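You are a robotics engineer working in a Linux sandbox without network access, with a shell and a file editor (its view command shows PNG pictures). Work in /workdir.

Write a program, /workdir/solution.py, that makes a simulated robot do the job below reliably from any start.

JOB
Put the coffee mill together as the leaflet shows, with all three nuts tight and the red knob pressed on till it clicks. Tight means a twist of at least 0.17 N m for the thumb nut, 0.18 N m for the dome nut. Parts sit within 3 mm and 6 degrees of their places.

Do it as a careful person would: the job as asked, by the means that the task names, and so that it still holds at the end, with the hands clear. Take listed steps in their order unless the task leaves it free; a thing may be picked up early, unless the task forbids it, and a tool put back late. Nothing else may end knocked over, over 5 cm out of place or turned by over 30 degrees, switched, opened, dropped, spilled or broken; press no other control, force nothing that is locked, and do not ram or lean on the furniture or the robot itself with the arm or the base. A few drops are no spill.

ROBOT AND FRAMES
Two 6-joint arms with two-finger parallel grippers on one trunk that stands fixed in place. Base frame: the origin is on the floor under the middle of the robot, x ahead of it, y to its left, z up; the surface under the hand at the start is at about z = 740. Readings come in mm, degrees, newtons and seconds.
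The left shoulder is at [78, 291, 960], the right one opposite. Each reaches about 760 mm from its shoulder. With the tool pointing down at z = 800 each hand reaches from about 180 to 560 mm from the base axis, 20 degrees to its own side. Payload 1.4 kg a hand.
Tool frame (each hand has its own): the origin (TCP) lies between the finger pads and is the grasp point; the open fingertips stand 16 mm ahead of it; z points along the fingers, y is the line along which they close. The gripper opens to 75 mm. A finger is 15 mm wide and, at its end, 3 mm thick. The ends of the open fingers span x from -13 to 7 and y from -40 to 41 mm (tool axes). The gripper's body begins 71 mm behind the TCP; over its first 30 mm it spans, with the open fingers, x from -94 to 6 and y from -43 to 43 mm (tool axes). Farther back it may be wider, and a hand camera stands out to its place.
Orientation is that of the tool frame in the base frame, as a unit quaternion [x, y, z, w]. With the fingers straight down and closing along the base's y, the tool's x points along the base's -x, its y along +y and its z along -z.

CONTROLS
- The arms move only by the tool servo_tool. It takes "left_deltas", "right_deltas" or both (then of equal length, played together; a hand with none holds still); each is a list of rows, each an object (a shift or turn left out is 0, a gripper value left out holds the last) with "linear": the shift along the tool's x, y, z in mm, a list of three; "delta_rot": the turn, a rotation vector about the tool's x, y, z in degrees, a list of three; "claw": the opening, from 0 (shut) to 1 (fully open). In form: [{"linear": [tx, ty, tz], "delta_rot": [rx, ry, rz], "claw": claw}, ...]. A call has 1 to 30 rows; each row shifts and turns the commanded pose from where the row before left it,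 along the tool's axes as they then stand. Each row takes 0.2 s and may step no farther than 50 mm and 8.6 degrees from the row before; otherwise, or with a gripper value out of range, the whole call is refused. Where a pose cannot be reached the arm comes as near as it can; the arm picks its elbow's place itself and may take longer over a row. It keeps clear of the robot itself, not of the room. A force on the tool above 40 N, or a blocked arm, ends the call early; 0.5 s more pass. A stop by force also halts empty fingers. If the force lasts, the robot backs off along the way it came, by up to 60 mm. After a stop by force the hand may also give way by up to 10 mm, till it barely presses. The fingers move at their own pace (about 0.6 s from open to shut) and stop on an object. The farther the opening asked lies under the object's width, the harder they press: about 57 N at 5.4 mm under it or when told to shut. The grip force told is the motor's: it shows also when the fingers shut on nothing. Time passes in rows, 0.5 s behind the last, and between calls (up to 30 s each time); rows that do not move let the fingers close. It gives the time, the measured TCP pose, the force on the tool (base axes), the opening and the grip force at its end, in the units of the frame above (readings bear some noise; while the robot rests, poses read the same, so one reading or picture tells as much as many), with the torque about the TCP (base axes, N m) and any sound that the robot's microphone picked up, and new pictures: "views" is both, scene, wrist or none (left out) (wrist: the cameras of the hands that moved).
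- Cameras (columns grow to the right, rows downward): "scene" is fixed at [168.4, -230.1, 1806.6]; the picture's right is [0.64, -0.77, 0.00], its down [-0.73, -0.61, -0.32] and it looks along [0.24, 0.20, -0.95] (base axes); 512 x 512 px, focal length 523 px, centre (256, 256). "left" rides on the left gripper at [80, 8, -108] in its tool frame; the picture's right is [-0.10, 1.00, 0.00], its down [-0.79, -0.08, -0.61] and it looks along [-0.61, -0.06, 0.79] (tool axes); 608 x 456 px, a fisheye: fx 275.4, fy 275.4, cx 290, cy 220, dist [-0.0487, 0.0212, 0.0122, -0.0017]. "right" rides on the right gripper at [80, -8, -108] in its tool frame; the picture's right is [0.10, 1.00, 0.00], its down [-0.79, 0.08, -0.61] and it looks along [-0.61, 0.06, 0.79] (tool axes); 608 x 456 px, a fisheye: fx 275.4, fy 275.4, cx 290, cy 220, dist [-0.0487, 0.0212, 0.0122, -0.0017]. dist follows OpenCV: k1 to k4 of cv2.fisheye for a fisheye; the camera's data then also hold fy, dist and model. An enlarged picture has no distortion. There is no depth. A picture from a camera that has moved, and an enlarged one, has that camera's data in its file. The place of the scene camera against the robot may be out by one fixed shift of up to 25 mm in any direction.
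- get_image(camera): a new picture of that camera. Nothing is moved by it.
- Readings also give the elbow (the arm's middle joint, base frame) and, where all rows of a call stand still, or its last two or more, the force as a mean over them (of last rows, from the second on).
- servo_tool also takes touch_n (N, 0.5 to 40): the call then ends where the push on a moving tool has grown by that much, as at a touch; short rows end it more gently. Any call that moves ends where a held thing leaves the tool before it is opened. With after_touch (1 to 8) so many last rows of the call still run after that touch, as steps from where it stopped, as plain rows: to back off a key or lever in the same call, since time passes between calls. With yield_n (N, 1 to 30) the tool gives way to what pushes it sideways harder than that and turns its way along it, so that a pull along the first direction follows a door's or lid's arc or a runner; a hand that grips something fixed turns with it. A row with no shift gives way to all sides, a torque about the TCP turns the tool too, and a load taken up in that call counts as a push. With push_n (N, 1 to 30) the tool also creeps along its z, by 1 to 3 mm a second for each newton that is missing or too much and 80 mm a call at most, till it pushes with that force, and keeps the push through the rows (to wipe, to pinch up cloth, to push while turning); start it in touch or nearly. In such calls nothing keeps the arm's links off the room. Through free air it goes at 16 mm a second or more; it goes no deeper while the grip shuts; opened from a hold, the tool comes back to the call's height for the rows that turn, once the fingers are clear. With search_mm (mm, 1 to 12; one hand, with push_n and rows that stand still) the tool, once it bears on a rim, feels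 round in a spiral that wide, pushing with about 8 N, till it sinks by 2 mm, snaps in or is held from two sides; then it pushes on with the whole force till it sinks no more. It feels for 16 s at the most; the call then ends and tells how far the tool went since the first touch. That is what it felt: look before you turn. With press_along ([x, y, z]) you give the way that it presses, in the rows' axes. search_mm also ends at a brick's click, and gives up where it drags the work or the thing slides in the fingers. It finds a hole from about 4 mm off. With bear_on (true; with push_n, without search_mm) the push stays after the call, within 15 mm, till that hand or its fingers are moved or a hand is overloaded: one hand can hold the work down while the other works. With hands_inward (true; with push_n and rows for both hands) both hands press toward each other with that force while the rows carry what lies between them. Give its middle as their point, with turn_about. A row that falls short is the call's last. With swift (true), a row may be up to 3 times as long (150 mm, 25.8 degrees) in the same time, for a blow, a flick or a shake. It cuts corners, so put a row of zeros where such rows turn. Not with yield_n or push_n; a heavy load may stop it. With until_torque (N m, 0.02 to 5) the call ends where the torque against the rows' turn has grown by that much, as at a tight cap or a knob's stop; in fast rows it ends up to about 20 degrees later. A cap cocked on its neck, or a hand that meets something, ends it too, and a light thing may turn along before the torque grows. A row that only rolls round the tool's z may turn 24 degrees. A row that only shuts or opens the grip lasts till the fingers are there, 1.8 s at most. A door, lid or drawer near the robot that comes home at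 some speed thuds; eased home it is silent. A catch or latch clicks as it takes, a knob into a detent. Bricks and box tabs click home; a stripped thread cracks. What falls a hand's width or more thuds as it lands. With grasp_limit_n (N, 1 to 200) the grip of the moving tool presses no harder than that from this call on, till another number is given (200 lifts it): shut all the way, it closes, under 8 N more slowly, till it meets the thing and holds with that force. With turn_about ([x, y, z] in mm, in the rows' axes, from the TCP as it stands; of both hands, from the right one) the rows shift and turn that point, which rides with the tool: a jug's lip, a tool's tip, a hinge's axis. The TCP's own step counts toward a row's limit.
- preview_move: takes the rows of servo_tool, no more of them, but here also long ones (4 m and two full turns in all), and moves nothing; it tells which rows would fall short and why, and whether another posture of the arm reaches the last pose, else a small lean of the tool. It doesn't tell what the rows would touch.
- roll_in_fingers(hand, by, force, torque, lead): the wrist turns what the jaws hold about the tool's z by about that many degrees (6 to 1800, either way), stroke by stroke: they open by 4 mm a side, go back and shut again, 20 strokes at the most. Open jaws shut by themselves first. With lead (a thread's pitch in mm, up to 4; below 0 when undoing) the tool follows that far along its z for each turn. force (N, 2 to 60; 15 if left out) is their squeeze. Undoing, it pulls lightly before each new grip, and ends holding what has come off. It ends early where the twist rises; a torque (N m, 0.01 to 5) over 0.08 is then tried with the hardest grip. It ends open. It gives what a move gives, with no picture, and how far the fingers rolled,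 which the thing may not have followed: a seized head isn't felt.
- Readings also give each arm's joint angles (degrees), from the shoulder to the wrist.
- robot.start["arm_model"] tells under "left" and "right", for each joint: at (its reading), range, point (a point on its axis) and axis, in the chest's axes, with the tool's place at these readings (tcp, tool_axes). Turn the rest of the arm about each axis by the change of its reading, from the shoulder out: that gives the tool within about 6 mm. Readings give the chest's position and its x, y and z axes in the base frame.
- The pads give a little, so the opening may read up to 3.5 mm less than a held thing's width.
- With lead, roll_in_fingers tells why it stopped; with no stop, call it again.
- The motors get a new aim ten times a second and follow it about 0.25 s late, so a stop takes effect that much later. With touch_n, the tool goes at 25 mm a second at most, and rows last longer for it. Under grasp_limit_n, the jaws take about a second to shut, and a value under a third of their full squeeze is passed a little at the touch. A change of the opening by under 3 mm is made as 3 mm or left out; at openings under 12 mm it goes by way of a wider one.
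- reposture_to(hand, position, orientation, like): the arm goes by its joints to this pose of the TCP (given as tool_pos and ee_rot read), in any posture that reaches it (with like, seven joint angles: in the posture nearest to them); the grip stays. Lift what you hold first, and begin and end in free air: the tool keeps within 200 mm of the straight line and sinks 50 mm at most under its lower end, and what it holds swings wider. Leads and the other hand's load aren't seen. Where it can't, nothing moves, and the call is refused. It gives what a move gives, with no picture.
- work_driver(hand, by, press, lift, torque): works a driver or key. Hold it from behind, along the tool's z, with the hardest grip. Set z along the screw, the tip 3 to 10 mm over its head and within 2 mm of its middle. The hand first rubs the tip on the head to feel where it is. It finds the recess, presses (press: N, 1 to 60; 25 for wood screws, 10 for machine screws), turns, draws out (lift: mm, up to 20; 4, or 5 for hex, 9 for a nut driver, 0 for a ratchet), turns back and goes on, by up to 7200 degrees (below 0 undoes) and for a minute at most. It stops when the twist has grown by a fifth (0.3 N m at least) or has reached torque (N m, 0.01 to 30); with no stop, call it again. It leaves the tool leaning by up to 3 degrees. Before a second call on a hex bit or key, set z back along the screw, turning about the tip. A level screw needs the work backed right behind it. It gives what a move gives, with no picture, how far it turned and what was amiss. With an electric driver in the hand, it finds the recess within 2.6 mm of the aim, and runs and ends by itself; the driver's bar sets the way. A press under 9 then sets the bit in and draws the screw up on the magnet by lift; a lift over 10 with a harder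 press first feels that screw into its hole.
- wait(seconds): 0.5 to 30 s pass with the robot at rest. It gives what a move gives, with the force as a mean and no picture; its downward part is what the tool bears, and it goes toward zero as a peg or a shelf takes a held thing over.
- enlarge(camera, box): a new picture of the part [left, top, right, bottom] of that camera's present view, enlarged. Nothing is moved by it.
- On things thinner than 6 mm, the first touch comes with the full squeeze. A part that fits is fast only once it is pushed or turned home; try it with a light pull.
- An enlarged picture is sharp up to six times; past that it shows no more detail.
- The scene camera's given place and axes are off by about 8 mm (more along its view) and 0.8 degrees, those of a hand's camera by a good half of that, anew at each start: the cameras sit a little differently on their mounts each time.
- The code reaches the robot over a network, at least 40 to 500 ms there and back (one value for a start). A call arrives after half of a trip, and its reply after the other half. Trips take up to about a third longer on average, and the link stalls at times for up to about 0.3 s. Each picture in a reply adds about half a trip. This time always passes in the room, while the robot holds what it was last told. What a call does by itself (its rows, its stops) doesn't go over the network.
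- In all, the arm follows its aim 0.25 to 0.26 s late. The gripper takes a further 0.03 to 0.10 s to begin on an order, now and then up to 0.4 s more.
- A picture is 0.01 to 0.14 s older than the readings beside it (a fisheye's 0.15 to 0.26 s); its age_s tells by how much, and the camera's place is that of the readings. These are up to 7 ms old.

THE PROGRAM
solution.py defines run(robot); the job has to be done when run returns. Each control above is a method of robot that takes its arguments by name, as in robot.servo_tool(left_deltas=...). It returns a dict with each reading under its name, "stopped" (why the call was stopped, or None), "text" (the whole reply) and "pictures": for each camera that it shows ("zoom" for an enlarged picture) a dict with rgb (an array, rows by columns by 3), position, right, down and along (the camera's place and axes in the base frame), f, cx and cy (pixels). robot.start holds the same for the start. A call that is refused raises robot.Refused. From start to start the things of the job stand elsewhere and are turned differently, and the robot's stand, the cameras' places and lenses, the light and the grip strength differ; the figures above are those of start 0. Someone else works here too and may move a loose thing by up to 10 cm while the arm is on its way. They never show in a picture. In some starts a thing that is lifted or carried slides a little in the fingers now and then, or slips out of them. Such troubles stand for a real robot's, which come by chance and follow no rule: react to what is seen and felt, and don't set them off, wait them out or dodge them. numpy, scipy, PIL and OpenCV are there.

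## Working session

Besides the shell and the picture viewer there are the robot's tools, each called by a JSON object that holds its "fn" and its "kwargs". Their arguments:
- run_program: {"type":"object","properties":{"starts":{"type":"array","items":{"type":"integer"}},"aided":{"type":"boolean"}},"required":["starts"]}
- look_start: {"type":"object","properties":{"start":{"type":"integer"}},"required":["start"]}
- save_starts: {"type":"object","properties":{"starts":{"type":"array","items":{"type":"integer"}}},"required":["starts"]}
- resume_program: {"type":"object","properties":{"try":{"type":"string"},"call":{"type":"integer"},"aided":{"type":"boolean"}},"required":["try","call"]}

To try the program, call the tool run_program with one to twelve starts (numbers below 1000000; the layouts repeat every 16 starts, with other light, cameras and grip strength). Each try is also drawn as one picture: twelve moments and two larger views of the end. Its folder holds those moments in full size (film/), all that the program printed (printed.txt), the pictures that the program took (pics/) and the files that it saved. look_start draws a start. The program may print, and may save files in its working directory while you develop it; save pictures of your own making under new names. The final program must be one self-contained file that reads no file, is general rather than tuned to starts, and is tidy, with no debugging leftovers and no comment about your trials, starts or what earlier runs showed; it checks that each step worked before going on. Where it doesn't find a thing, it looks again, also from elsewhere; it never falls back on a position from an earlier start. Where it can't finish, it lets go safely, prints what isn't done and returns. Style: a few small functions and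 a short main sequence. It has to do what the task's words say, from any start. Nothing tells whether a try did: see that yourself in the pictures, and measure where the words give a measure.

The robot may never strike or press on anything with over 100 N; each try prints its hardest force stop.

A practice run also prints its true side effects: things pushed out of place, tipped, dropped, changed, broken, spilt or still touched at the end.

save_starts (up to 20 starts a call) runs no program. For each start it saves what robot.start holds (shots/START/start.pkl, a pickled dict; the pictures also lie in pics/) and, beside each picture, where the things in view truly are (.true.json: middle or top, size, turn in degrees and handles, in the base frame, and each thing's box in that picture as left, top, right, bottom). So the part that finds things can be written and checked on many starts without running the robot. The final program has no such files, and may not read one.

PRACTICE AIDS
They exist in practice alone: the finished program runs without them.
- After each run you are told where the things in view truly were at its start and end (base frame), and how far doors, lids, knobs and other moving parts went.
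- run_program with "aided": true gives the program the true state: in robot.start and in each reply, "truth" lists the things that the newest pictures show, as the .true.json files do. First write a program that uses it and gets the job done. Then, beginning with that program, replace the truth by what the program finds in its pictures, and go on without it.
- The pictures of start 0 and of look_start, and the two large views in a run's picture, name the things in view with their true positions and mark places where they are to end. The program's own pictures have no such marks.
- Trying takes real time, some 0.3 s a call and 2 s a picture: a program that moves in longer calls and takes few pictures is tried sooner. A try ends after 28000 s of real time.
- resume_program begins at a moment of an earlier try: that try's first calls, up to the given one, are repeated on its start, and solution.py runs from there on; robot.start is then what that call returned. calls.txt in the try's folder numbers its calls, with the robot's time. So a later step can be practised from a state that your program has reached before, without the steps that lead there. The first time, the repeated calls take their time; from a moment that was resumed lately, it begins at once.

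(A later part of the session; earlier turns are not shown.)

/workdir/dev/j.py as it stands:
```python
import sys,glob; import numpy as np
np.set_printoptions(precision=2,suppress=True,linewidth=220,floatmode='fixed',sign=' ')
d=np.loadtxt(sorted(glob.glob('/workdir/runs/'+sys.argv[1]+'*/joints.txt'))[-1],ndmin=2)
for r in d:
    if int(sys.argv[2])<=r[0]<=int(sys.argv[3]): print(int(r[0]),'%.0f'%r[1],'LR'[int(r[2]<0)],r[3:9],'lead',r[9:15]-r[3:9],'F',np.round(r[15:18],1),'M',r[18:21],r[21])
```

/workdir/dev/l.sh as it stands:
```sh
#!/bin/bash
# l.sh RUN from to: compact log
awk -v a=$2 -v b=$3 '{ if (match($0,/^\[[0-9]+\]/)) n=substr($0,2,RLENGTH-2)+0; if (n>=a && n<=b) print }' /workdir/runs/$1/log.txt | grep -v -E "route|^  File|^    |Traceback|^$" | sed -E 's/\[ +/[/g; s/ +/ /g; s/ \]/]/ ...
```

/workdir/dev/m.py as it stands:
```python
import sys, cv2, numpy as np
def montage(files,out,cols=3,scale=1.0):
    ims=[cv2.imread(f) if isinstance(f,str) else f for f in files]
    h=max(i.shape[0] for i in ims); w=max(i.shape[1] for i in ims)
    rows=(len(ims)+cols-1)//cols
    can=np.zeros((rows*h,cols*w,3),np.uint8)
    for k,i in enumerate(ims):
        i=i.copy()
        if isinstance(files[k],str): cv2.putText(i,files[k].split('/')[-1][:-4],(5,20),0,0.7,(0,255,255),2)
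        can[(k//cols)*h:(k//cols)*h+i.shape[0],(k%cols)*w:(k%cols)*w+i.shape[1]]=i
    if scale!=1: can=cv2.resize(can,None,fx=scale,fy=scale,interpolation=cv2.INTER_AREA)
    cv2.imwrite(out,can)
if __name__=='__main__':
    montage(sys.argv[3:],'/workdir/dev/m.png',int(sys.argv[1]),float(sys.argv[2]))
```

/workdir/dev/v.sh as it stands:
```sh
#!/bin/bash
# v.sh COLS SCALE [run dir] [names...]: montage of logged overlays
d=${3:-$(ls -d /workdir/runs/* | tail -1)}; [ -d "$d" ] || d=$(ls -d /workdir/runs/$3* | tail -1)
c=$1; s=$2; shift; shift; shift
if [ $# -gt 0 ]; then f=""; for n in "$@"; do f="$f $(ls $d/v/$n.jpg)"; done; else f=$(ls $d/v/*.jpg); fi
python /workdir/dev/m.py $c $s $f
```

{"fn": "run_program", "kwargs": {"starts": [0,9], "aided": true}}

```text
start 0: the program ran to its end; ended at 306 s after 147 calls; force stops 0; side effects: mill knob is still touched; picture: runs/035_start0/film.png
truly, at the start (base frame, mm): mill case middle [481.0, 15.0, 796.0], turned -86.0 degrees; grounds drawer middle [298.0, 193.0, 763.0], turned -95.0 degrees; burr spindle middle [571.0, -260.0, 797.0], turned 163.0 degrees; ring burr middle [537.0, 178.0, 751.0], turned 45.0 degrees; copper hopper middle [438.0, 191.0, 763.0], turned -91.0 degrees; bearing bush middle [335.0, 89.0, 754.0], turned 27.0 degrees; hopper lid middle [579.0, 283.0, 747.0], turned -160.0 degrees; notched collar middle [433.0, -254.0, 744.0], turned 5.0 degrees; mill crank middle [297.0, -73.0, 753.0], turned -125.0 degrees; thumb nut middle [298.0, -164.0, 747.0], turned -45.0 degrees; thumb nut middle [371.0, -33.0, 747.0], turned 15.0 degrees; dome nut middle [448.0, -181.0, 749.0], turned -124.0 degrees; crank knob middle [369.0, -235.0, 753.0], turned 91.0 degrees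; seal stand middle [379.0, -760.0, 749.0], turned 90.0 degrees; dark bar middle [302.0, 485.0, 748.0], turned -90.0 degrees; dark bar middle [252.0, 485.0, 748.0], turned -90.0 degrees
truly, at the end (base frame, mm): mill case middle [481.0, 15.0, 796.0], turned -86.0 degrees; grounds drawer middle [298.0, 193.0, 763.0], turned -95.0 degrees; burr spindle middle [571.0, -260.0, 797.0], turned 163.0 degrees; ring burr middle [537.0, 178.0, 751.0], turned 45.0 degrees; copper hopper middle [438.0, 191.0, 763.0], turned -91.0 degrees; bearing bush middle [335.0, 89.0, 754.0], turned 27.0 degrees; hopper lid middle [579.0, 283.0, 747.0], turned -160.0 degrees; notched collar middle [433.0, -254.0, 744.0], turned 5.0 degrees; mill crank middle [297.0, -73.0, 753.0], turned -125.0 degrees; thumb nut middle [298.0, -164.0, 747.0], turned -45.0 degrees; thumb nut middle [371.0, -33.0, 747.0], turned 15.0 degrees; dome nut middle [448.0, -181.0, 749.0], turned -124.0 degrees; crank knob middle [273.0, -106.0, 767.0], turned -7.0 degrees; spindle rest middle [535.0, -128.0, 750.0], turned 90.0 degrees; coffee mill leaflet middle [690.0, -2.0, 873.0], turned -88.0 degrees
entered [('mill crank', [297.0, -73.0, 753.0]), ('crank knob', [273.0, -106.0, 780.0])] [0.0, 0.5, 0.4] 0
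let go [('mill crank', [297.0, -73.0, 753.0]), ('crank knob', [273.0, -107.0, 768.0])] [1.8, 0.5, -1.5] 0
press 0 [ 2.2 -0.1  5.3] [('mill crank', [297.0, -73.0, 753.0]), ('crank knob', [273.0, -107.0, 768.0])] [-3.9, 5.7, 2.1] 0
press 3 [ 2.  -0.1  4.4] [('mill crank', [297.0, -73.0, 753.0]), ('crank knob', [273.0, -107.0, 768.0])] [-3.2, 4.4, 4.9] 0
press 6 [2.2 0.1 3.9] [('mill crank', [297.0, -73.0, 753.0]), ('crank knob', [273.0, -107.0, 768.0])] [-2.9, 4.7, 7.3] 0
press 9 [ 1.8 -0.2  3.4] [('mill crank', [297.0, -73.0, 753.0]), ('crank knob', [273.0, -107.0, 768.0])] [0.2, -1.3, 10.0] 0
press 12 [ 1.4 -0.5  2.6] [('mill crank', [297.0, -73.0, 753.0]), ('crank knob', [273.0, -107.0, 768.0])] [4.1, -5.2, 14.1] 0
press 15 [ 1.5 -0.5  2.3] [('mill crank', [297.0, -73.0, 753.0]), ('crank knob', [273.0, -107.0, 768.0])] [-3.4, 4.1, 15.0] 0
press 18 [ 1.4 -0.5  1.8] [('mill crank', [297.0, -73.0, 753.0]), ('crank knob', [273.0, -106.0, 767.0])] [-2.0, 1.0, 18.3] 0
press 21 [ 1.2 -0.6  1.2] [('mill crank', [297.0, -73.0, 753.0]), ('crank knob', [273.0, -106.0, 767.0])] [-1.9, 2.1, 20.0] 0
press 24 [ 1.1 -0.7  0.6] [('mill crank', [297.0, -73.0, 753.0]), ('crank knob', [273.0, -106.0, 767.0])] [-1.8, 2.3, 23.9] 0
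press 27 [ 0.7 -0.9 -0.1] [('mill crank', [297.0, -73.0, 753.0]), ('crank knob', [273.0, -106.0, 767.0])] [-0.5, 2.1, 26.3] 0
press 30 [-0.5 -1.8 -2. ] [('mill crank', [297.0, -73.0, 753.0]), ('crank knob', [273.0, -106.0, 767.0])] [-1.8, 2.7, 29.7] 0
press 33 [-2.5 -3.1 -5.6] [('mill crank', [297.0, -73.0, 753.0]), ('crank knob', [273.0, -107.0, 767.0])] [-2.0, 1.0, 30.3] 0
!! 147 Failed('the left arm was held up: stopped in row 4 (left hand): the arm was blocked (hand on something outside); the commanded pose is now the measured one')

start 9: the program ran to its end; ended at 375 s after 191 calls; force stops 0; side effects: mill knob is still touched; picture: runs/035_start9/film.png
truly, at the start (base frame, mm): mill case middle [489.0, 29.0, 796.0], turned -104.0 degrees; grounds drawer middle [319.0, 175.0, 763.0], turned -92.0 degrees; burr spindle middle [338.0, 75.0, 797.0], turned -40.0 degrees; ring burr middle [547.0, 176.0, 751.0], turned 2.0 degrees; copper hopper middle [445.0, 225.0, 763.0], turned -83.0 degrees; bearing bush middle [470.0, -230.0, 754.0], turned 179.0 degrees; hopper lid middle [633.0, 294.0, 747.0], turned -158.0 degrees; notched collar middle [336.0, 9.0, 744.0], turned -45.0 degrees; mill crank middle [364.0, -139.0, 753.0], turned -100.0 degrees; thumb nut middle [453.0, -107.0, 747.0], turned 1.0 degrees; thumb nut middle [513.0, -225.0, 747.0], turned -153.0 degrees; dome nut middle [606.0, -234.0, 749.0], turned 48.0 degrees; crank knob middle [285.0, -115.0, 753.0], turned -136.0 degrees; dark bar middle [302.0, 485.0, 748.0], turned -90.0 degrees; dark bar middle [252.0, 485.0, 748.0], turned -90.0 degrees; seal stand middle [379.0, -760.0, 749.0], turned 90.0 degrees
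truly, at the end (base frame, mm): mill case middle [489.0, 29.0, 796.0], turned -104.0 degrees; grounds drawer middle [319.0, 175.0, 763.0], turned -92.0 degrees; burr spindle middle [338.0, 75.0, 797.0], turned -40.0 degrees; ring burr middle [547.0, 176.0, 751.0], turned 2.0 degrees; copper hopper middle [445.0, 225.0, 763.0], turned -83.0 degrees; bearing bush middle [470.0, -230.0, 754.0], turned 179.0 degrees; hopper lid middle [633.0, 294.0, 747.0], turned -158.0 degrees; notched collar middle [336.0, 9.0, 744.0], turned -45.0 degrees; mill crank middle [360.0, -141.0, 775.0], turned -101.0 degrees; thumb nut middle [453.0, -107.0, 747.0], turned 1.0 degrees; thumb nut middle [513.0, -225.0, 747.0], turned -153.0 degrees; dome nut middle [606.0, -234.0, 749.0], turned 48.0 degrees; crank knob middle [352.0, -182.0, 789.0], turned -25.0 degrees; spindle rest middle [535.0, -128.0, 750.0], turned 90.0 degrees; dark bar middle [302.0, 485.0, 748.0], turned -90.0 degrees; dark bar middle [252.0, 485.0, 748.0], turned -90.0 degrees
entered [('mill crank', [364.0, -140.0, 753.0]), ('crank knob', [357.0, -181.0, 778.0])] [-0.2, -0.3, -0.4] 0
slid [('mill crank', [364.0, -140.0, 753.0]), ('crank knob', [357.0, -181.0, 769.0])] [0.6, 1.0, -0.3] 0
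let go [('mill crank', [364.0, -140.0, 753.0]), ('crank knob', [356.0, -181.0, 768.0])] [-0.1, 0.4, -1.7] 0
press 0 [-1.2  0.1  4.3] [('mill crank', [364.0, -140.0, 753.0]), ('crank knob', [356.0, -181.0, 768.0])] [-1.7, -1.0, 2.4] 0
press 3 [-1.1  0.4  4.3] [('mill crank', [364.0, -140.0, 753.0]), ('crank knob', [357.0, -181.0, 768.0])] [-1.2, -0.1, 6.2] 0
press 6 [-0.8  0.2  4. ] [('mill crank', [364.0, -140.0, 753.0]), ('crank knob', [357.0, -181.0, 768.0])] [-1.3, -0.1, 8.6] 0
press 9 [-0.9  0.6  3.8] [('mill crank', [364.0, -140.0, 753.0]), ('crank knob', [357.0, -180.0, 768.0])] [-1.4, -1.0, 11.5] 0
press 12 [-0.8  0.3  3. ] [('mill crank', [364.0, -140.0, 753.0]), ('crank knob', [357.0, -181.0, 767.0])] [-1.5, -0.4, 14.5] 0
press 15 [-0.5  0.4  2.9] [('mill crank', [364.0, -140.0, 753.0]), ('crank knob', [357.0, -181.0, 767.0])] [-1.5, -0.5, 17.6] 0
press 18 [-0.4  0.5  2.7] [('mill crank', [364.0, -140.0, 753.0]), ('crank knob', [357.0, -181.0, 767.0])] [-2.2, -1.2, 20.2] 0
press 21 [-0.2  0.7  2.7] [('mill crank', [364.0, -140.0, 753.0]), ('crank knob', [357.0, -181.0, 767.0])] [-1.3, -0.7, 22.9] 0
press 24 [0.6 0.2 2.3] [('mill crank', [364.0, -140.0, 753.0]), ('crank knob', [357.0, -181.0, 767.0])] [-0.7, 0.5, 25.8] 0
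press 27 [ 2.5 -2.  -0.2] [('mill crank', [364.0, -140.0, 753.0]), ('crank knob', [357.0, -180.0, 767.0])] [-0.6, -0.6, 26.9] 0
press 30 [ 3.3 -3.1 -1.3] [('mill crank', [364.0, -140.0, 753.0]), ('crank knob', [357.0, -180.0, 767.0])] [-0.4, -1.4, 28.7] 0
press 33 [ 3.6 -2.4 -1.4] [('mill crank', [364.0, -140.0, 753.0]), ('crank knob', [357.0, -180.0, 767.0])] [-3.0, -1.1, 31.3] 0
press 36 [ 3.5 -2.4 -1.4] [('mill crank', [364.0, -140.0, 753.0]), ('crank knob', [357.0, -180.0, 767.0])] [-2.7, -2.2, 33.9] 0
off [('mill crank', [364.0, -140.0, 753.0]), ('crank knob', [357.0, -181.0, 767.0])] [-0.3, -0.4, -0.2] 0
lifted [('mill crank', [360.0, -141.0, 775.0]), ('crank knob', [352.0, -182.0, 789.0])] [0.9, 0.2, -2.0] 0
```

```bash
cd /workdir/runs; grep TEXT 035_start9/log.txt | cut -c1-1100 | head -3; echo; grep -n "TEXT" 035_start9/log.txt | grep -v "TEXT \[\]" | cut -c1-200; grep TEXT 035_start9/log.txt | tail -24 | head -8 | cut -c1-300; grep -i -c "click\|snap\|heard" 035_start*/log.txt; python ../dev/j.py 035_start0 128 147
```

```text
[1] TEXT ['chest axes', 'chest position', 'clock', "left joints allow a turn about the tool's z of", 'left_contact_force', 'left_ee_rot', 'left_elbow', 'left_finger_force', 'left_ft_torque', 'left_grip_width', 'left_joint angles', 'left_tool_pos', 'pictures', 'right_contact_force', 'right_ee_rot', 'right_elbow', 'right_finger_force', 'right_ft_torque', 'right_grip_width', 'right_joint angles', 'right_tool_pos', 'stopped', 'text', 'truth'] clock: 3.7 | left_tool_pos: [285.1, 381.4, 1039.5] | left_ee_rot: [-0.175, 0.981, 0.015, 0.087] | left_contact_force: [0.3, 0.5, 0.6] | left_ft_torque: [-0.02, -0.01, 0.02] | left_grip_width: 75.1 | left_finger_force: 0.0 | left_joint angles: [-19.9, -5.2, 0.0, 95.0, 80.2, 90.1, 0.4] | left_elbow: [56.1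, 299.0, 1222.9] | right_tool_pos: [278.1, -439.6, 999.5] | right_ee_rot: [0.004, 1.0, -0.005, -0.004] | right_contact_force: [0.3, 0.2, -0.1] | right_ft_torque: [0.01, 0.0, 0.0] | right_grip_width: 75.1 | right_finger_force: 0.0 | right_joint angles: [-27.7, 5.6, 0.0, 94.4, 80.1, 90.7, -27.3] | right_elbow: [101.0, -321.0, 1223.0] | left joints allow
[2] TEXT ["right joints allow a turn about the tool's z of"] clock: 6.4 | left_tool_pos: [285.2, 381.1, 1039.5] | left_ee_rot: [-0.175, 0.981, 0.015, 0.087] | left_contact_force: [0.3, -0.1, 0.5] | left_ft_torque: [-0.03, 0.03, 0.01] | left_grip_width: 75.1 | left_finger_force: 0.1 | left_joint angles: [-19.8, -5.2, 0.0, 95.0, 80.2, 90.1, 0.4] | left_elbow: [56.1, 299.0, 1222.9] | right_tool_pos: [281.3, -381.7, 1038.3] | right_ee_rot: [0.172, 0.982, -0.013, 0.078] | right_contact_force: [-3.5, 0.5, -2.7] | right_ft_torque: [0.01, 0.03, 0.02] | right_grip_width: 75.1 | right_finger_force: 0.0 | right_joint angles: [-20.3, -5.2, 0.0, 95.3, 80.8, 89.8, -0.5] | right_elbow: [55.9, -299.0, 1223.1] | right joints allow a turn about the tool's z of: [120.0, -120.0] | chest position: [-0.0, -0.0, 959.9] | chest axes: [[1.0, 0.0, 0.0], [0.0, 1.0, 0.0], [0.0, 0.0, 1.0]]
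[79] TEXT ['left_mean force', 'right_mean force'] clock: 214.1 | left_tool_pos: [334.3, -9.6, 901.4] | left_ee_rot: [0.393, 0.919, -0.006, 0.034] | left_contact_force: [-0.4, 1.0, 0.1] | left_mean force: [-1.25, 0.88, -0.04] | left_ft_torque: [0.04, 0.04, 0.04] | left_grip_width: 75.1 | left_finger_force: 0.0 | left_joint angles: [48.6, 40.0, 0.0, 67.8, 68.3, 91.1, 2.2] | left_elbow: [185.0, 156.9, 1162.1] | right_tool_pos: [284.7, -382.4, 1040.6] | right_ee_rot: [0.171, 0.981, -0.018, 0.087] | right_contact_force: [-1.9, 0.7, -1.5] | right_mean force: [-1.97, 0.59, -1.27] | right_ft_torque: [-0.05, -0.02, 0.01] | right_grip_width: 42.2 | right_finger_force: 0.1 | right_joint angles: [-19.9, -5.3, 0.0, 94.8, 80.3, 90.3, -0.2] | right_elbow: [55.9, -298.9, 1223.0] | right joints allow a turn about the tool's z of: [120.0, -120.0] | chest position: [-0.0, -0.0, 959.9] | chest axes: [[1.0, 0.0, 0.0], [0.0, 1.0, 0.0], [0.0, 0.0, 1.0]]

1:[1] TEXT ['chest axes', 'chest position', 'clock', "left joints allow a turn about the tool's z of", 'left_contact_force', 'left_ee_rot', 'left_elbow', 'left_finger_force', 'left_ft_torque', 'left_g
2:[2] TEXT ["right joints allow a turn about the tool's z of"] clock: 6.4 | left_tool_pos: [285.2, 381.1, 1039.5] | left_ee_rot: [-0.175, 0.981, 0.015, 0.087] | left_contact_force: [0.3, -0.1, 0.5] | 
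69:[79] TEXT ['left_mean force', 'right_mean force'] clock: 214.1 | left_tool_pos: [334.3, -9.6, 901.4] | left_ee_rot: [0.393, 0.919, -0.006, 0.034] | left_contact_force: [-0.4, 1.0, 0.1] | left_mean 
133:[166] TEXT ['heard'] clock: 349.1 | left_tool_pos: [285.9, 381.6, 1038.4] | left_ee_rot: [-0.169, 0.982, 0.016, 0.085] | left_contact_force: [-0.4, 0.2, 0.0] | left_ft_torque: [-0.03, 0.0, 0.0] | 
[151] TEXT [] clock: 329.5 | left_tool_pos: [285.9, 381.6, 1038.4] | left_ee_rot: [-0.169, 0.982, 0.016, 0.085] | left_c ...  of: [120.0, -120.0] | chest position: [-0.0, -0.0, 959.9] | chest axes: [[1.0, 0.0, 0.0], [0.0, 1.0, 0.0], [0.0, 0.0, 1.0]]
[153] TEXT [] clock: 331.4 | left_tool_pos: [285.9, 381.6, 1038.4] | left_ee_rot: [-0.169, 0.982, 0.016, 0.085] | left_c ...  of: [120.0, -120.0] | chest position: [-0.0, -0.0, 959.9] | chest axes: [[1.0, 0.0, 0.0], [0.0, 1.0, 0.0], [0.0, 0.0, 1.0]]
[154] TEXT [] clock: 337.8 | left_tool_pos: [285.9, 381.6, 1038.4] | left_ee_rot: [-0.169, 0.982, 0.016, 0.085] | left_c ... z of: [10.0, -230.0] | chest position: [-0.0, -0.0, 959.9] | chest axes: [[1.0, 0.0, 0.0], [0.0, 1.0, 0.0], [0.0, 0.0, 1.0]]
[155] TEXT [] clock: 338.6 | left_tool_pos: [285.9, 381.6, 1038.4] | left_ee_rot: [-0.169, 0.982, 0.016, 0.085] | left_c ... 2.9, -273.1, 1205.8] | chest position: [-0.0, -0.0, 959.9] | chest axes: [[1.0, 0.0, 0.0], [0.0, 1.0, 0.0], [0.0, 0.0, 1.0]]
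[157] TEXT [] clock: 340.8 | left_tool_pos: [285.9, 381.6, 1038.4] | left_ee_rot: [-0.169, 0.982, 0.016, 0.085] | left_c ... z of: [10.0, -230.0] | chest position: [-0.0, -0.0, 959.9] | chest axes: [[1.0, 0.0, 0.0], [0.0, 1.0, 0.0], [0.0, 0.0, 1.0]]
[158] TEXT [] clock: 342.2 | left_tool_pos: [285.9, 381.6, 1038.4] | left_ee_rot: [-0.169, 0.982, 0.016, 0.085] | left_c ... 10.0, -230.0] | chest position: [-0.1, -0.0, 959.9] | chest axes: [[1.0, 0.0, 0.0001], [0.0, 1.0, 0.0], [-0.0001, 0.0, 1.0]]
[160] TEXT [] clock: 343.9 | left_tool_pos: [285.9, 381.6, 1038.4] | left_ee_rot: [-0.169, 0.982, 0.016, 0.085] | left_c ... 10.0, -230.0] | chest position: [-0.1, -0.0, 959.9] | chest axes: [[1.0, 0.0, 0.0001], [0.0, 1.0, 0.0], [-0.0001, 0.0, 1.0]]
[162] TEXT [] clock: 345.6 | left_tool_pos: [285.9, 381.6, 1038.4] | left_ee_rot: [-0.169, 0.982, 0.016, 0.085] | left_c ... 10.0, -230.0] | chest position: [-0.1, -0.0, 959.9] | chest axes: [[1.0, 0.0, 0.0001], [0.0, 1.0, 0.0], [-0.0001, 0.0, 1.0]]
035_start0/log.txt:1
035_start9/log.txt:1
129 292 L [-58.78  59.83  54.55  66.06   0.87  36.05] lead [ 0.12  3.12  1.51 -2.35  1.20  0.07] F [ 0.20 -1.30 10.00] M [ 0.02 -0.02  0.07] 6.0
131 293 L [-58.79  59.73  54.86  65.85   0.87  36.06] lead [ 0.13  4.16  1.64 -2.84  1.62  0.08] F [ 4.10 -5.20 14.10] M [ 0.03 -0.04  0.00] 6.0
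133 295 L [-58.79  59.76  54.92  65.77   0.87  36.06] lead [ 0.13  5.07  2.04 -3.45  2.05  0.09] F [-3.40  4.10 15.00] M [-0.03 -0.05  0.01] 6.0
135 296 L [-58.74  59.89  54.90  65.73   0.79  36.01] lead [ 0.08  5.88  2.50 -4.12  2.56  0.16] F [-2.00  1.00 18.30] M [-0.02 -0.04  0.05] 6.0
137 298 L [-58.72  59.84  55.09  65.59   0.79  36.12] lead [ 0.06  6.87  2.76 -4.69  2.98  0.06] F [-1.90  2.10 20.00] M [-0.03 -0.02  0.01] 6.0
139 299 L [-58.76  60.22  54.52  66.03   0.86  36.04] lead [ 0.10  7.42  3.78 -5.82  3.34  0.16] F [-1.80  2.30 23.90] M [-0.08 -0.05  0.02] 6.0
141 301 L [-58.77  59.78  55.41  65.33   0.79  36.04] lead [ 0.10  8.81  3.33 -5.82  3.83  0.17] F [-0.50  2.10 26.30] M [-0.03 -0.03  0.01] 6.0
143 302 L [-58.79  60.30  55.02  65.77   0.85  36.06] lead [ 0.13  9.22  4.17 -6.96  4.20  0.16] F [-1.80  2.70 29.70] M [-0.14 -0.07  0.00] 6.0
145 304 L [-58.73  60.69  55.23  65.73   0.74  36.01] lead [ 0.07  9.77  4.41 -7.63  4.73  0.23] F [-2.00  1.00 30.30] M [-0.05 -0.03  0.03] 6.0
147 306 L [-58.71  60.09  54.41  66.09   0.54  35.98] lead [ 0.05 11.31  5.68 -8.69  5.35  0.27] F [ 1.50 -1.70  5.40] M [-0.04 -0.08 -0.03] 6.0
```

```bash
cd /workdir/runs; grep -h "heard" 035_start*/log.txt | tr '|' '\n' | grep -i "heard"; grep -B3 -A1 "heard" 035_start0/log.txt | cut -c1-170;  python ../dev/j.py 035_start9 158 180
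```

```text
[135] TEXT ['heard'] clock: 296.4 
 heard: snap
[166] TEXT ['heard'] clock: 349.1 
 heard: snap
press 12 [ 1.4 -0.5  2.6] [('mill crank', [297.0, -73.0, 753.0]), ('crank knob', [273.0, -107.0, 768.0])] [4.1, -5.2, 14.1] 0
[133] TEXT [] clock: 294.9 | left_tool_pos: [277.5, -104.1, 804.8] | left_ee_rot: [0.197, 0.98, 0.008, 0.003] | left_con ...  -80.0] | chest position: [-0.1, 0.2, 960.0] 
press 15 [ 1.5 -0.5  2.3] [('mill crank', [297.0, -73.0, 753.0]), ('crank knob', [273.0, -107.0, 768.0])] [-3.4, 4.1, 15.0] 0
[135] TEXT ['heard'] clock: 296.4 | left_tool_pos: [277.6, -103.9, 803.9] | left_ee_rot: [0.197, 0.98, 0.008, 0.002] | left_contact_force: [-2.0, 1.0, 18.3] | left_ft_tor
press 18 [ 1.4 -0.5  1.8] [('mill crank', [297.0, -73.0, 753.0]), ('crank knob', [273.0, -106.0, 767.0])] [-2.0, 1.0, 18.3] 0
158 342 R [ 13.43  25.64 117.20  42.43   0.49 -99.51] lead [-0.11  0.49  0.24 -0.68 -0.13 -0.11] F [-1.70 -1.00  2.40] M [-0.07 -0.08 -0.01] 6.1
160 344 R [ 13.33  25.64 117.21  42.40   0.24 -99.59] lead [-0.01  1.13  0.61 -0.95 -0.68 -0.11] F [-1.20 -0.10  6.20] M [-0.07 -0.03 -0.07] 6.1
162 346 R [ 13.31  25.68 117.16  42.40   0.23 -99.41] lead [ 0.01  1.71  1.04 -1.24 -1.47 -0.36] F [-1.30 -0.10  8.60] M [-0.07 -0.17 -0.03] 6.1
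164 347 R [ 13.24  25.63 117.31  42.21   0.29 -99.49] lead [ 0.08  2.39  1.27 -1.35 -2.34 -0.35] F [-1.40 -1.00 11.50] M [-0.05 -0.25 -0.05] 6.1
166 349 R [ 13.29  25.77 117.37  42.10   0.23 -99.55] lead [ 0.03  2.88  1.59 -1.54 -3.09 -0.37] F [-1.50 -0.40 14.50] M [ 0.01 -0.25 -0.03] 6.1
168 351 R [ 13.36  25.71 117.42  42.05   0.14 -99.46] lead [-0.04  3.57  1.92 -1.80 -3.80 -0.53] F [-1.50 -0.50 17.60] M [-0.02 -0.25 -0.05] 6.1
170 352 R [ 13.44  25.66 117.47  41.99   0.05 -99.55] lead [-0.12  4.25  2.25 -2.03 -4.52 -0.52] F [-2.20 -1.20 20.20] M [ 0.04 -0.33 -0.03] 6.1
172 354 R [ 13.29  25.67 117.48  41.97   0.04 -99.56] lead [ 0.03  4.87  2.62 -2.31 -5.32 -0.58] F [-1.30 -0.70 22.90] M [-0.01 -0.38 -0.04] 6.1
174 356 R [ 13.38  25.71 117.53  42.07  -0.08 -99.49] lead [-0.06  5.46  2.95 -2.71 -6.00 -0.72] F [-0.70  0.50 25.80] M [ 0.13 -0.31 -0.05] 6.1
176 357 R [ 13.32  26.05 117.78  42.05  -0.05 -99.59] lead [-0.00  5.75  3.08 -2.99 -6.84 -0.70] F [-0.60 -0.60 26.90] M [ 0.10 -0.38 -0.04] 6.1
178 359 R [ 13.40  26.28 117.66  42.20  -0.08 -99.43] lead [-0.08  6.14  3.58 -3.43 -7.61 -0.93] F [-0.40 -1.40 28.70] M [ 0.18 -0.39 -0.02] 6.1
180 361 R [ 13.43  26.13 117.81  42.06  -0.26 -99.63] lead [-0.11  6.92  3.80 -3.60 -8.24 -0.81] F [-3.00 -1.10 31.30] M [ 0.22 -0.34 -0.01] 6.1
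```

```bash
cd /workdir/dev; W=150 ./l.sh 034_start30 150 520 | grep -v "^mishap\|refit mill\|\] miss" | head -120
```

```text
[150] refit drawer #30 0.94 d[0 0.1 -0 0 -0 -0] at [325.6 128 754.3] lean 0.2
[151] lower 89.6 [-0.89 1.48 90.94 -0.2 0.04 -0.03]
[152] refit drawer #32 0.93 d[-0 -0 0.1 -0 -0 0] at [324.1 110.2 755.1] lean 0.3
[153] lower 75.69 [0.63 1.62 78.15 -0.13 0.1 -0.01]
[154] lower 64.15 [-0.46 1.61 64.96 -0 0.09 -0.03]
[155] lower 50.96 [0.03 1.54 51.89 -0.1 0.21 0.04]
[156] lower 44 [-1.46 1.69 45.47 -0.02 -0.02 -0.1]
[161] mounted drawer #34 0.87 d[0.6 0 -3.3 -0.2 -0.7 -0.2] at [318.9 67.2 751.7] lean 0.9 [-0.69 -45.49 0.26 -0.17 -0.6 -0.23]
[161] push left 8.16 -119.45
[166] pushed [-0.51 -0.85 -0.69 -0.98 -1.08 -0.06] [0.7, 1.3, 0.4]
[170] mounted drawer #37 0.85 d[-0.1 -0.2 -0.7 -1.1 -0.4 -0.1] at [311.9 22.7 752.5] lean 1.6 [-0.02 -0.64 0.09 -1.12 -0.4 -0.07]
== checkpoint 1 170
== done drawer clock None
[170] stand [303.43 -39.24] 172.26 True []
[172] mounted drawer #39 0.79 d[0 -0.8 0.6 1 0 -0] at [312.1 22.2 752] lean 0.5 [-0.02 -1.04 0 -0.08 -0.38 -0.1]
[172] fetch spindle right 0.0
[177] locate spindle #40 0.93 d[1.4 -0.3 0.1 0.2 0.3 -0.8] at [251.2 -152.1 739.9] lean 0.2
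[180] locate spindle #41 0.36 d[2.1 -1 -0.6 -0.2 -0.1 -0.8] at [252.2 -154.4 739.4] lean 0.2
[180] !! the spindle is not where it was <assemble mount_spindle mount __init__ fetch pick_up take approach locate>
[187] case case #42 0.96 d[1.4 0.2 -0.5 0 -0.1 -0.3] at [302.1 -40.3 739.5] lean 0.1
[207] inspected spindle #43 0.74 d[0 -0 -0 -0 0 -0] at [261.6 -159.6 756.2] lean 96.2 [277.5 -180 740]
[209] inspected spindle #44 0.79 d[-0 -0 0 0 -0 0] at [261.4 -159.7 755.3] lean 96.4 [300.04 -199.93 740]
[209] spindle 0.79 [299.81 -199.96 749.08] 96.41
[209] stand [302.13 -40.32] 171.96 True []
[212] mounted drawer #46 0.76 d[-0.1 -0.1 -1.5 -2.3 -0.4 -0.2] at [313.3 24.9 751.9] lean 2.8 [-0.06 -2.01 0.09 -2.36 -0.79 -0.29]
[212] push left 8.16 -119.45
[218] pushed [-0.61 -0.03 -0.95 -1.05 -1.34 -0.32] [-1.2, 3.4, 0.8]
[223] mounted drawer #49 0.75 d[-0.2 -1.1 -1.6 -2.4 -0.8 -0.3] at [312.6 23.5 751.9] lean 2.8 [-0.09 -2.06 0.09 -2.42 -0.77 -0.26]
[223] push left 8.16 -119.45
[229] pushed [-0.54 -0.13 -2.08 -1.02 -1.64 -0.34] [-1.1, 2.1, 2.1]
[234] mounted drawer #52 0.76 d[-0.2 -1.1 -1.6 -2.4 -0.9 -0.3] at [312.9 24 751.7] lean 2.9 [-0.05 -2.05 0.09 -2.42 -0.93 -0.32]
[234] push left 8.16 -119.45
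[241] pushed [-0.74 0.62 -0.12 -0.95 -1.42 -0.26] [-1.3, 3.4, 1.7]
[246] mounted drawer #55 0.76 d[-0.2 -1.2 -1.6 -2.4 -0.9 -0.3] at [312.8 23.7 751.9] lean 2.8 [-0.02 -2.08 0.1 -2.43 -0.89 -0.29]
[246] push left 8.16 -119.45
[253] pushed [-1.26 -0.5 -1.88 -0.64 -1.12 -0.38] [-1.5, 3.9, 2.9]
[258] mounted drawer #58 0.76 d[-0.2 -1.1 -1.6 -2.4 -0.7 -0.2] at [312.6 23.7 751.8] lean 2.8 [-0.12 -2.05 0.09 -2.42 -0.69 -0.23]
[258] push left 8.16 -119.45
[265] pushed [-0.88 0.2 -1.15 -0.96 -1.28 -0.14] [0.3, 2.8, 2.4]
[267] !! the drawer does not go home <assemble mount_spindle shut_drawer>
[274] case case #60 0.91 d[0.1 -1.5 -0.2 -0.2 -0.3 0.4] at [303.6 -40.5 739.8] lean 0.4
[274] stand [303.57 -40.53] 172.26 True []
[276] mounted drawer #62 0.85 d[-0.4 -0.2 -0.7 -1.2 -0.2 0] at [310.1 20.9 752.2] lean 1.7 [-0.3 -0.69 0.14 -1.16 -0.2 0.01]
[276] carry spindle right 0.0 0.0 [342.27 56.5 756.39] 96.41
[281] locate spindle #63 0.85 d[0.7 -0.6 1.6 0.4 0.2 -0] at [262.9 -160.4 755] lean 96.8
[284] locate spindle #64 0.82 d[1.7 -0.3 0.8 0.1 -1.6 0.2] at [265.9 -158.7 754.7] lean 96.9
[294] shut spindle 9.2 [1.58 -1.01 -2.88 1.07 0.72 0.13]
[295] !! the right arm was held up: stopped in row 5 (right hand): the held thing left the tool; the commanded pose is now the measured one <assemble 
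[302] case case #65 0.96 d[-2.1 -0.4 -0.6 0.1 0 0] at [303.2 -41 739.4] lean 0.1
[322] inspected spindle #66 0.69 d[-0 0 0 -0 -0 0] at [272.4 -162.6 756.4] lean 96.2 [285 -180 740]
[324] inspected spindle #67 0.77 d[-0 -0 0 -0 -0 -0] at [273.1 -161.3 754.5] lean 96.2 [309.73 -203.96 740]
[324] spindle 0.77 [310.27 -202.69 748.39] 96.23
[324] stand [303.16 -41.05] 171.98 True []
[327] mounted drawer #69 0.77 d[0.2 -0.8 -0.9 -1.1 -0.8 -0.3] at [313.4 25.4 751.5] lean 3.0 [-0.02 -1.87 0.06 -2.29 -0.98 -0.32]
[327] push left 8.16 -119.45
[333] pushed [-1.18 -0.09 0.2 -1.25 -1.64 -0.22] [-0.6, 3.3, 2.4]
[338] mounted drawer #72 0.76 d[-0.2 -1.1 -1.6 -2.4 -0.8 -0.3] at [312 23.5 751.8] lean 2.8 [-0.06 -2.04 0.09 -2.42 -0.75 -0.26]
[338] push left 8.16 -119.45
[344] pushed [-1.01 1.1 -0.32 -1.24 -1.47 -0.24] [-1.6, 2.4, 1.3]
[349] mounted drawer #75 0.76 d[-0.2 -1.1 -1.6 -2.3 -0.9 -0.3] at [313.1 24 751.8] lean 2.8 [-0.06 -1.98 0.07 -2.34 -0.85 -0.3]
[349] push left 8.16 -119.45
[356] pushed [-1.08 0.75 -0.11 -1.16 -1.2 -0.22] [-2.9, 5.0, 1.6]
[361] mounted drawer #78 0.77 d[-0.1 -1.1 -1.6 -2.4 -1 -0.3] at [312.7 23.1 751.9] lean 2.8 [0.01 -2.03 0.09 -2.39 -1.02 -0.34]
[361] push left 8.16 -119.45
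[368] pushed [-1.52 0.27 0.19 -1.2 -1.23 -0.21] [-1.8, 4.6, 1.8]
[373] mounted drawer #81 0.76 d[-0.2 -1.1 -1.6 -2.4 -0.9 -0.3] at [313 23.7 752.1] lean 2.8 [-0.07 -2.04 0.07 -2.42 -0.85 -0.29]
[373] push left 8.16 -119.45
[381] pushed [-1.6 -0.41 0.56 -1.07 -0.97 -0.26] [0.6, 3.5, 2.1]
[383] !! the drawer does not go home <assemble mount_spindle shut_drawer>
[390] case case #83 0.91 d[-0.4 -2.3 -0.3 -0.4 -0.3 0.3] at [304 -39.8 739.7] lean 0.5
[390] stand [303.96 -39.77] 172.2 True []
[392] mounted drawer #85 0.86 d[-0.3 -0.3 -0.7 -1.2 -0.2 -0] at [309.7 20.9 752.4] lean 1.7 [-0.27 -0.72 0.17 -1.17 -0.2 -0.01]
[392] carry spindle right 8.0 8.0 [364.68 66.07 756.37] 96.23
[398] locate spindle #86 0.79 d[-0.7 0.7 -0.7 0.2 0.5 -0.1] at [271.8 -161.6 755.4] lean 96.4
[401] locate spindle #87 0.69 d[0.4 0.2 1.8 0 -0.8 0.1] at [273.9 -162.1 755.4] lean 96.4
[411] shut spindle 9.2 [-0.91 2.02 -1.88 -1.47 -0.3 0.13]
[412] !! the right arm was held up: stopped in row 5 (right hand): the held thing left the tool; the commanded pose is now the measured one <assemble 
[420] case case #88 0.96 d[-1.5 -1.4 -0.3 -0 -0.1 0.2] at [302.1 -39.8 739.7] lean 0.1
[440] inspected spindle #89 0.69 d[0 0 -0 0 0 -0] at [276.8 -167.2 756.2] lean 96.3 [290 -185 740]
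[442] inspected spindle #90 0.66 d[0 -0 -0 -0 0 -0] at [276.8 -166.6 757.1] lean 96.5 [313.96 -208.72 740]
[442] spindle 0.66 [313.76 -208.19 750.75] 96.48
[442] stand [302.15 -39.81] 172.08 True []
[445] mounted drawer #92 0.77 d[0.1 -0.8 -0.9 -1.1 -0.7 -0.3] at [313.5 24.4 752] lean 2.8 [-0.08 -1.91 0.08 -2.31 -0.87 -0.31]
[445] push left 8.16 -119.45
[452] pushed [-0.38 1.32 -0.89 -1.16 -1.61 -0.16] [-1.9, 4.0, 0.9]
[457] mounted drawer #95 0.76 d[-0.2 -1.1 -1.6 -2.3 -1 -0.3] at [312.4 23.9 751.8] lean 2.9 [-0.01 -1.98 0.1 -2.35 -0.96 -0.31]
[457] push left 8.16 -119.45
[463] pushed [0.6 3.07 -0.45 -1.38 -1.37 -0.14] [-1.9, 3.5, 2.3]
[468] mounted drawer #98 0.76 d[-0.2 -1.1 -1.5 -2.3 -0.9 -0.3] at [312.5 24 752] lean 2.8 [-0.03 -1.95 0.11 -2.29 -0.95 -0.32]
[468] push left 8.16 -119.45
[475] pushed [-0.74 1.14 -1.94 -1.07 -0.86 -0.27] [0.2, 4.2, 1.2]
[480] mounted drawer #101 0.76 d[-0.2 -1.1 -1.6 -2.3 -1 -0.3] at [312.4 23.8 751.9] lean 2.9 [-0.02 -1.98 0.08 -2.33 -0.99 -0.32]
[480] push left 8.16 -119.45
[487] pushed [0.03 2.76 -0.2 -1.15 -1.57 -0.62] [-0.5, 2.0, 0.8]
[492] mounted drawer #104 0.77 d[-0.1 -1.1 -1.6 -2.3 -1.1 -0.4] at [312.6 23.7 751.9] lean 2.9 [0.02 -1.98 0.09 -2.33 -1.13 -0.38]
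[492] push left 8.16 -119.45
[500] pushed [0.42 2.85 0.13 -1.1 -1.18 -0.27] [1.0, 2.4, 1.6]
[502] !! the drawer does not go home <assemble mount_spindle shut_drawer>
[509] case case #106 0.91 d[-0.2 -2 -0.2 -0.3 -0.2 0.6] at [304.4 -40 739.8] lean 0.3
[509] stand [304.42 -40] 172.43 True []
[511] mounted drawer #108 0.86 d[-0.3 -0.2 -0.7 -1.1 -0.5 -0] at [310.3 20.8 752.4] lean 1.6 [-0.11 -0.6 0.09 -1.09 -0.48 -0.05]
[511] !! no grip serves for the spindle <assemble mount_spindle mount __init__ fetch carry>
Stopped, as it went wrong too often Not done: spindle, ring burr, hopper, thumb nut, thumb nut, bush, lid, collar, crank, dome nut, knob, last check.
['Stopped, as it went wrong too often Not done: spindle, ring burr, hopper, thumb nut, thumb nut, bush, lid, collar, crank, dome nut, knob, last check
```

```bash
cd /workdir/dev; ./v.sh 4 0.6 034_start30 040 041 037 049 063 064 087 108; python j.py 034_start30 173 181; python j.py 034_start30 284 296
```

```text
173 446 R [-19.81  -5.09  94.80  80.12  -0.19   0.18] lead [-0.19  0.08 -0.09  0.18  0.19 -0.18] F [ 0.30  0.00 -0.60] M [-0.02 -0.01  0.01] 23.8
174 450 L [19.69 -5.12 93.97 80.88  0.23  0.41] lead [ 0.25  0.15  0.54 -0.61 -0.14 -0.32] F [-0.30 -0.70  0.50] M [-0.04  0.02  0.03] 0.0
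175 455 R [ 28.66   1.86 126.32  53.85   0.73 -61.31] lead [ 0.25 -0.44  0.11 -0.21 -0.13 -0.50] F [ 2.40  0.70  0.50] M [-0.03  0.00  0.03] 23.8
176 456 R [ 28.65   1.84 126.34  53.85   0.73 -61.16] lead [ 0.27 -0.42  0.09 -0.21 -0.13 -0.66] F [ 0.30  0.70  0.10] M [-0.05  0.01 -0.02] 23.8
178 458 R [ 28.48   1.29 126.52  53.73   0.74 -61.97] lead [-0.15  0.03  0.05 -0.19  0.17 -0.05] F [ 0.30  1.00 -0.10] M [-0.03  0.01  0.01] 23.8
179 461 R [ 28.51  10.27 135.19  36.55   1.88 -62.09] lead [-0.06 -0.26 -0.22 -0.11 -0.97 -0.06] F [-1.00  0.30 -0.30] M [ 0.05  0.07 -0.02] 23.8
181 462 L [19.60 -5.13 94.00 80.86  0.24  0.38] lead [ 0.33  0.16  0.51 -0.59 -0.14 -0.29] F [-0.10  0.30 -0.10] M [ 0.01  0.01 -0.02] 0.0
285 754 R [ 12.45  26.34 131.00  26.19   0.71 -55.13] lead [-0.07  0.35  0.28 -2.35 -0.00 -0.75] F [ 0.20 -1.30  3.90] M [ 0.04 -0.17  0.01] 23.5
286 755 R [ 12.46  26.33 131.00  26.26   0.62 -55.41] lead [-0.01  0.51 -0.00 -2.11 -0.27 -0.62] F [-1.70 -0.90  4.30] M [ 0.01 -0.16  0.04] 23.8
287 756 R [ 12.40  26.37 130.96  26.32   0.52 -55.46] lead [ 0.06  0.56  0.04 -2.27 -0.23 -0.67] F [-2.30 -0.10  5.10] M [ 0.00 -0.28  0.02] 23.8
288 758 R [ 12.31  26.40 130.87  26.41   0.68 -55.41] lead [ 0.09  0.66  0.09 -2.41 -0.41 -0.81] F [-3.20 -1.10  6.40] M [-0.02 -0.24  0.00] 23.5
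289 759 R [ 12.35  26.42 130.84  26.49   0.59 -55.66] lead [-0.03  0.82  0.03 -2.48 -0.29 -0.61] F [-2.80 -0.20  6.70] M [ 0.00 -0.26  0.01] 23.5
290 760 R [ 12.43  26.41 130.84  26.49   0.60 -55.74] lead [-0.08  0.94 -0.00 -2.54 -0.33 -0.58] F [-3.60 -1.70  7.10] M [ 0.00 -0.24  0.00] 23.5
291 762 R [ 12.47  26.41 130.85  26.49   0.61 -55.93] lead [-0.04  1.04 -0.01 -2.64 -0.39 -0.40] F [-5.10 -1.50  8.50] M [-0.01 -0.23  0.04] 23.5
292 763 R [ 12.48  26.53 130.68  26.70   0.58 -56.04] lead [-0.00  1.02  0.17 -2.86 -0.42 -0.29] F [-2.70 -0.50  8.00] M [-0.03 -0.26  0.02] 23.5
293 764 R [ 12.47  26.82 130.24  27.26   0.58 -56.03] lead [ 0.00  0.93  0.44 -3.20 -0.48 -0.35] F [-2.80 -2.10  8.90] M [-0.01 -0.31 -0.03] 23.5
294 766 R [ 12.51  26.82 130.30  26.02   0.89 -56.17] lead [-0.03  0.92  0.37 -1.95 -0.79 -0.21] F [ 1.40 -0.70  5.70] M [ 0.06  0.12  0.04] 9.2
295 767 R [ 12.46  23.02 129.08  30.63   0.06 -56.04] lead [ 0.01  0.63  0.26 -0.34  0.50 -0.39] F [-1.90 -1.40  1.40] M [-0.02 -0.04  0.04] 0.0
296 768 L [19.93 -4.94 94.62 80.15  0.18 -0.17] lead [-0.01 -0.00 -0.11  0.18 -0.10  0.31] F [-0.70  0.40 -0.20] M [ 0.02  0.02 -0.02] 14.0
```

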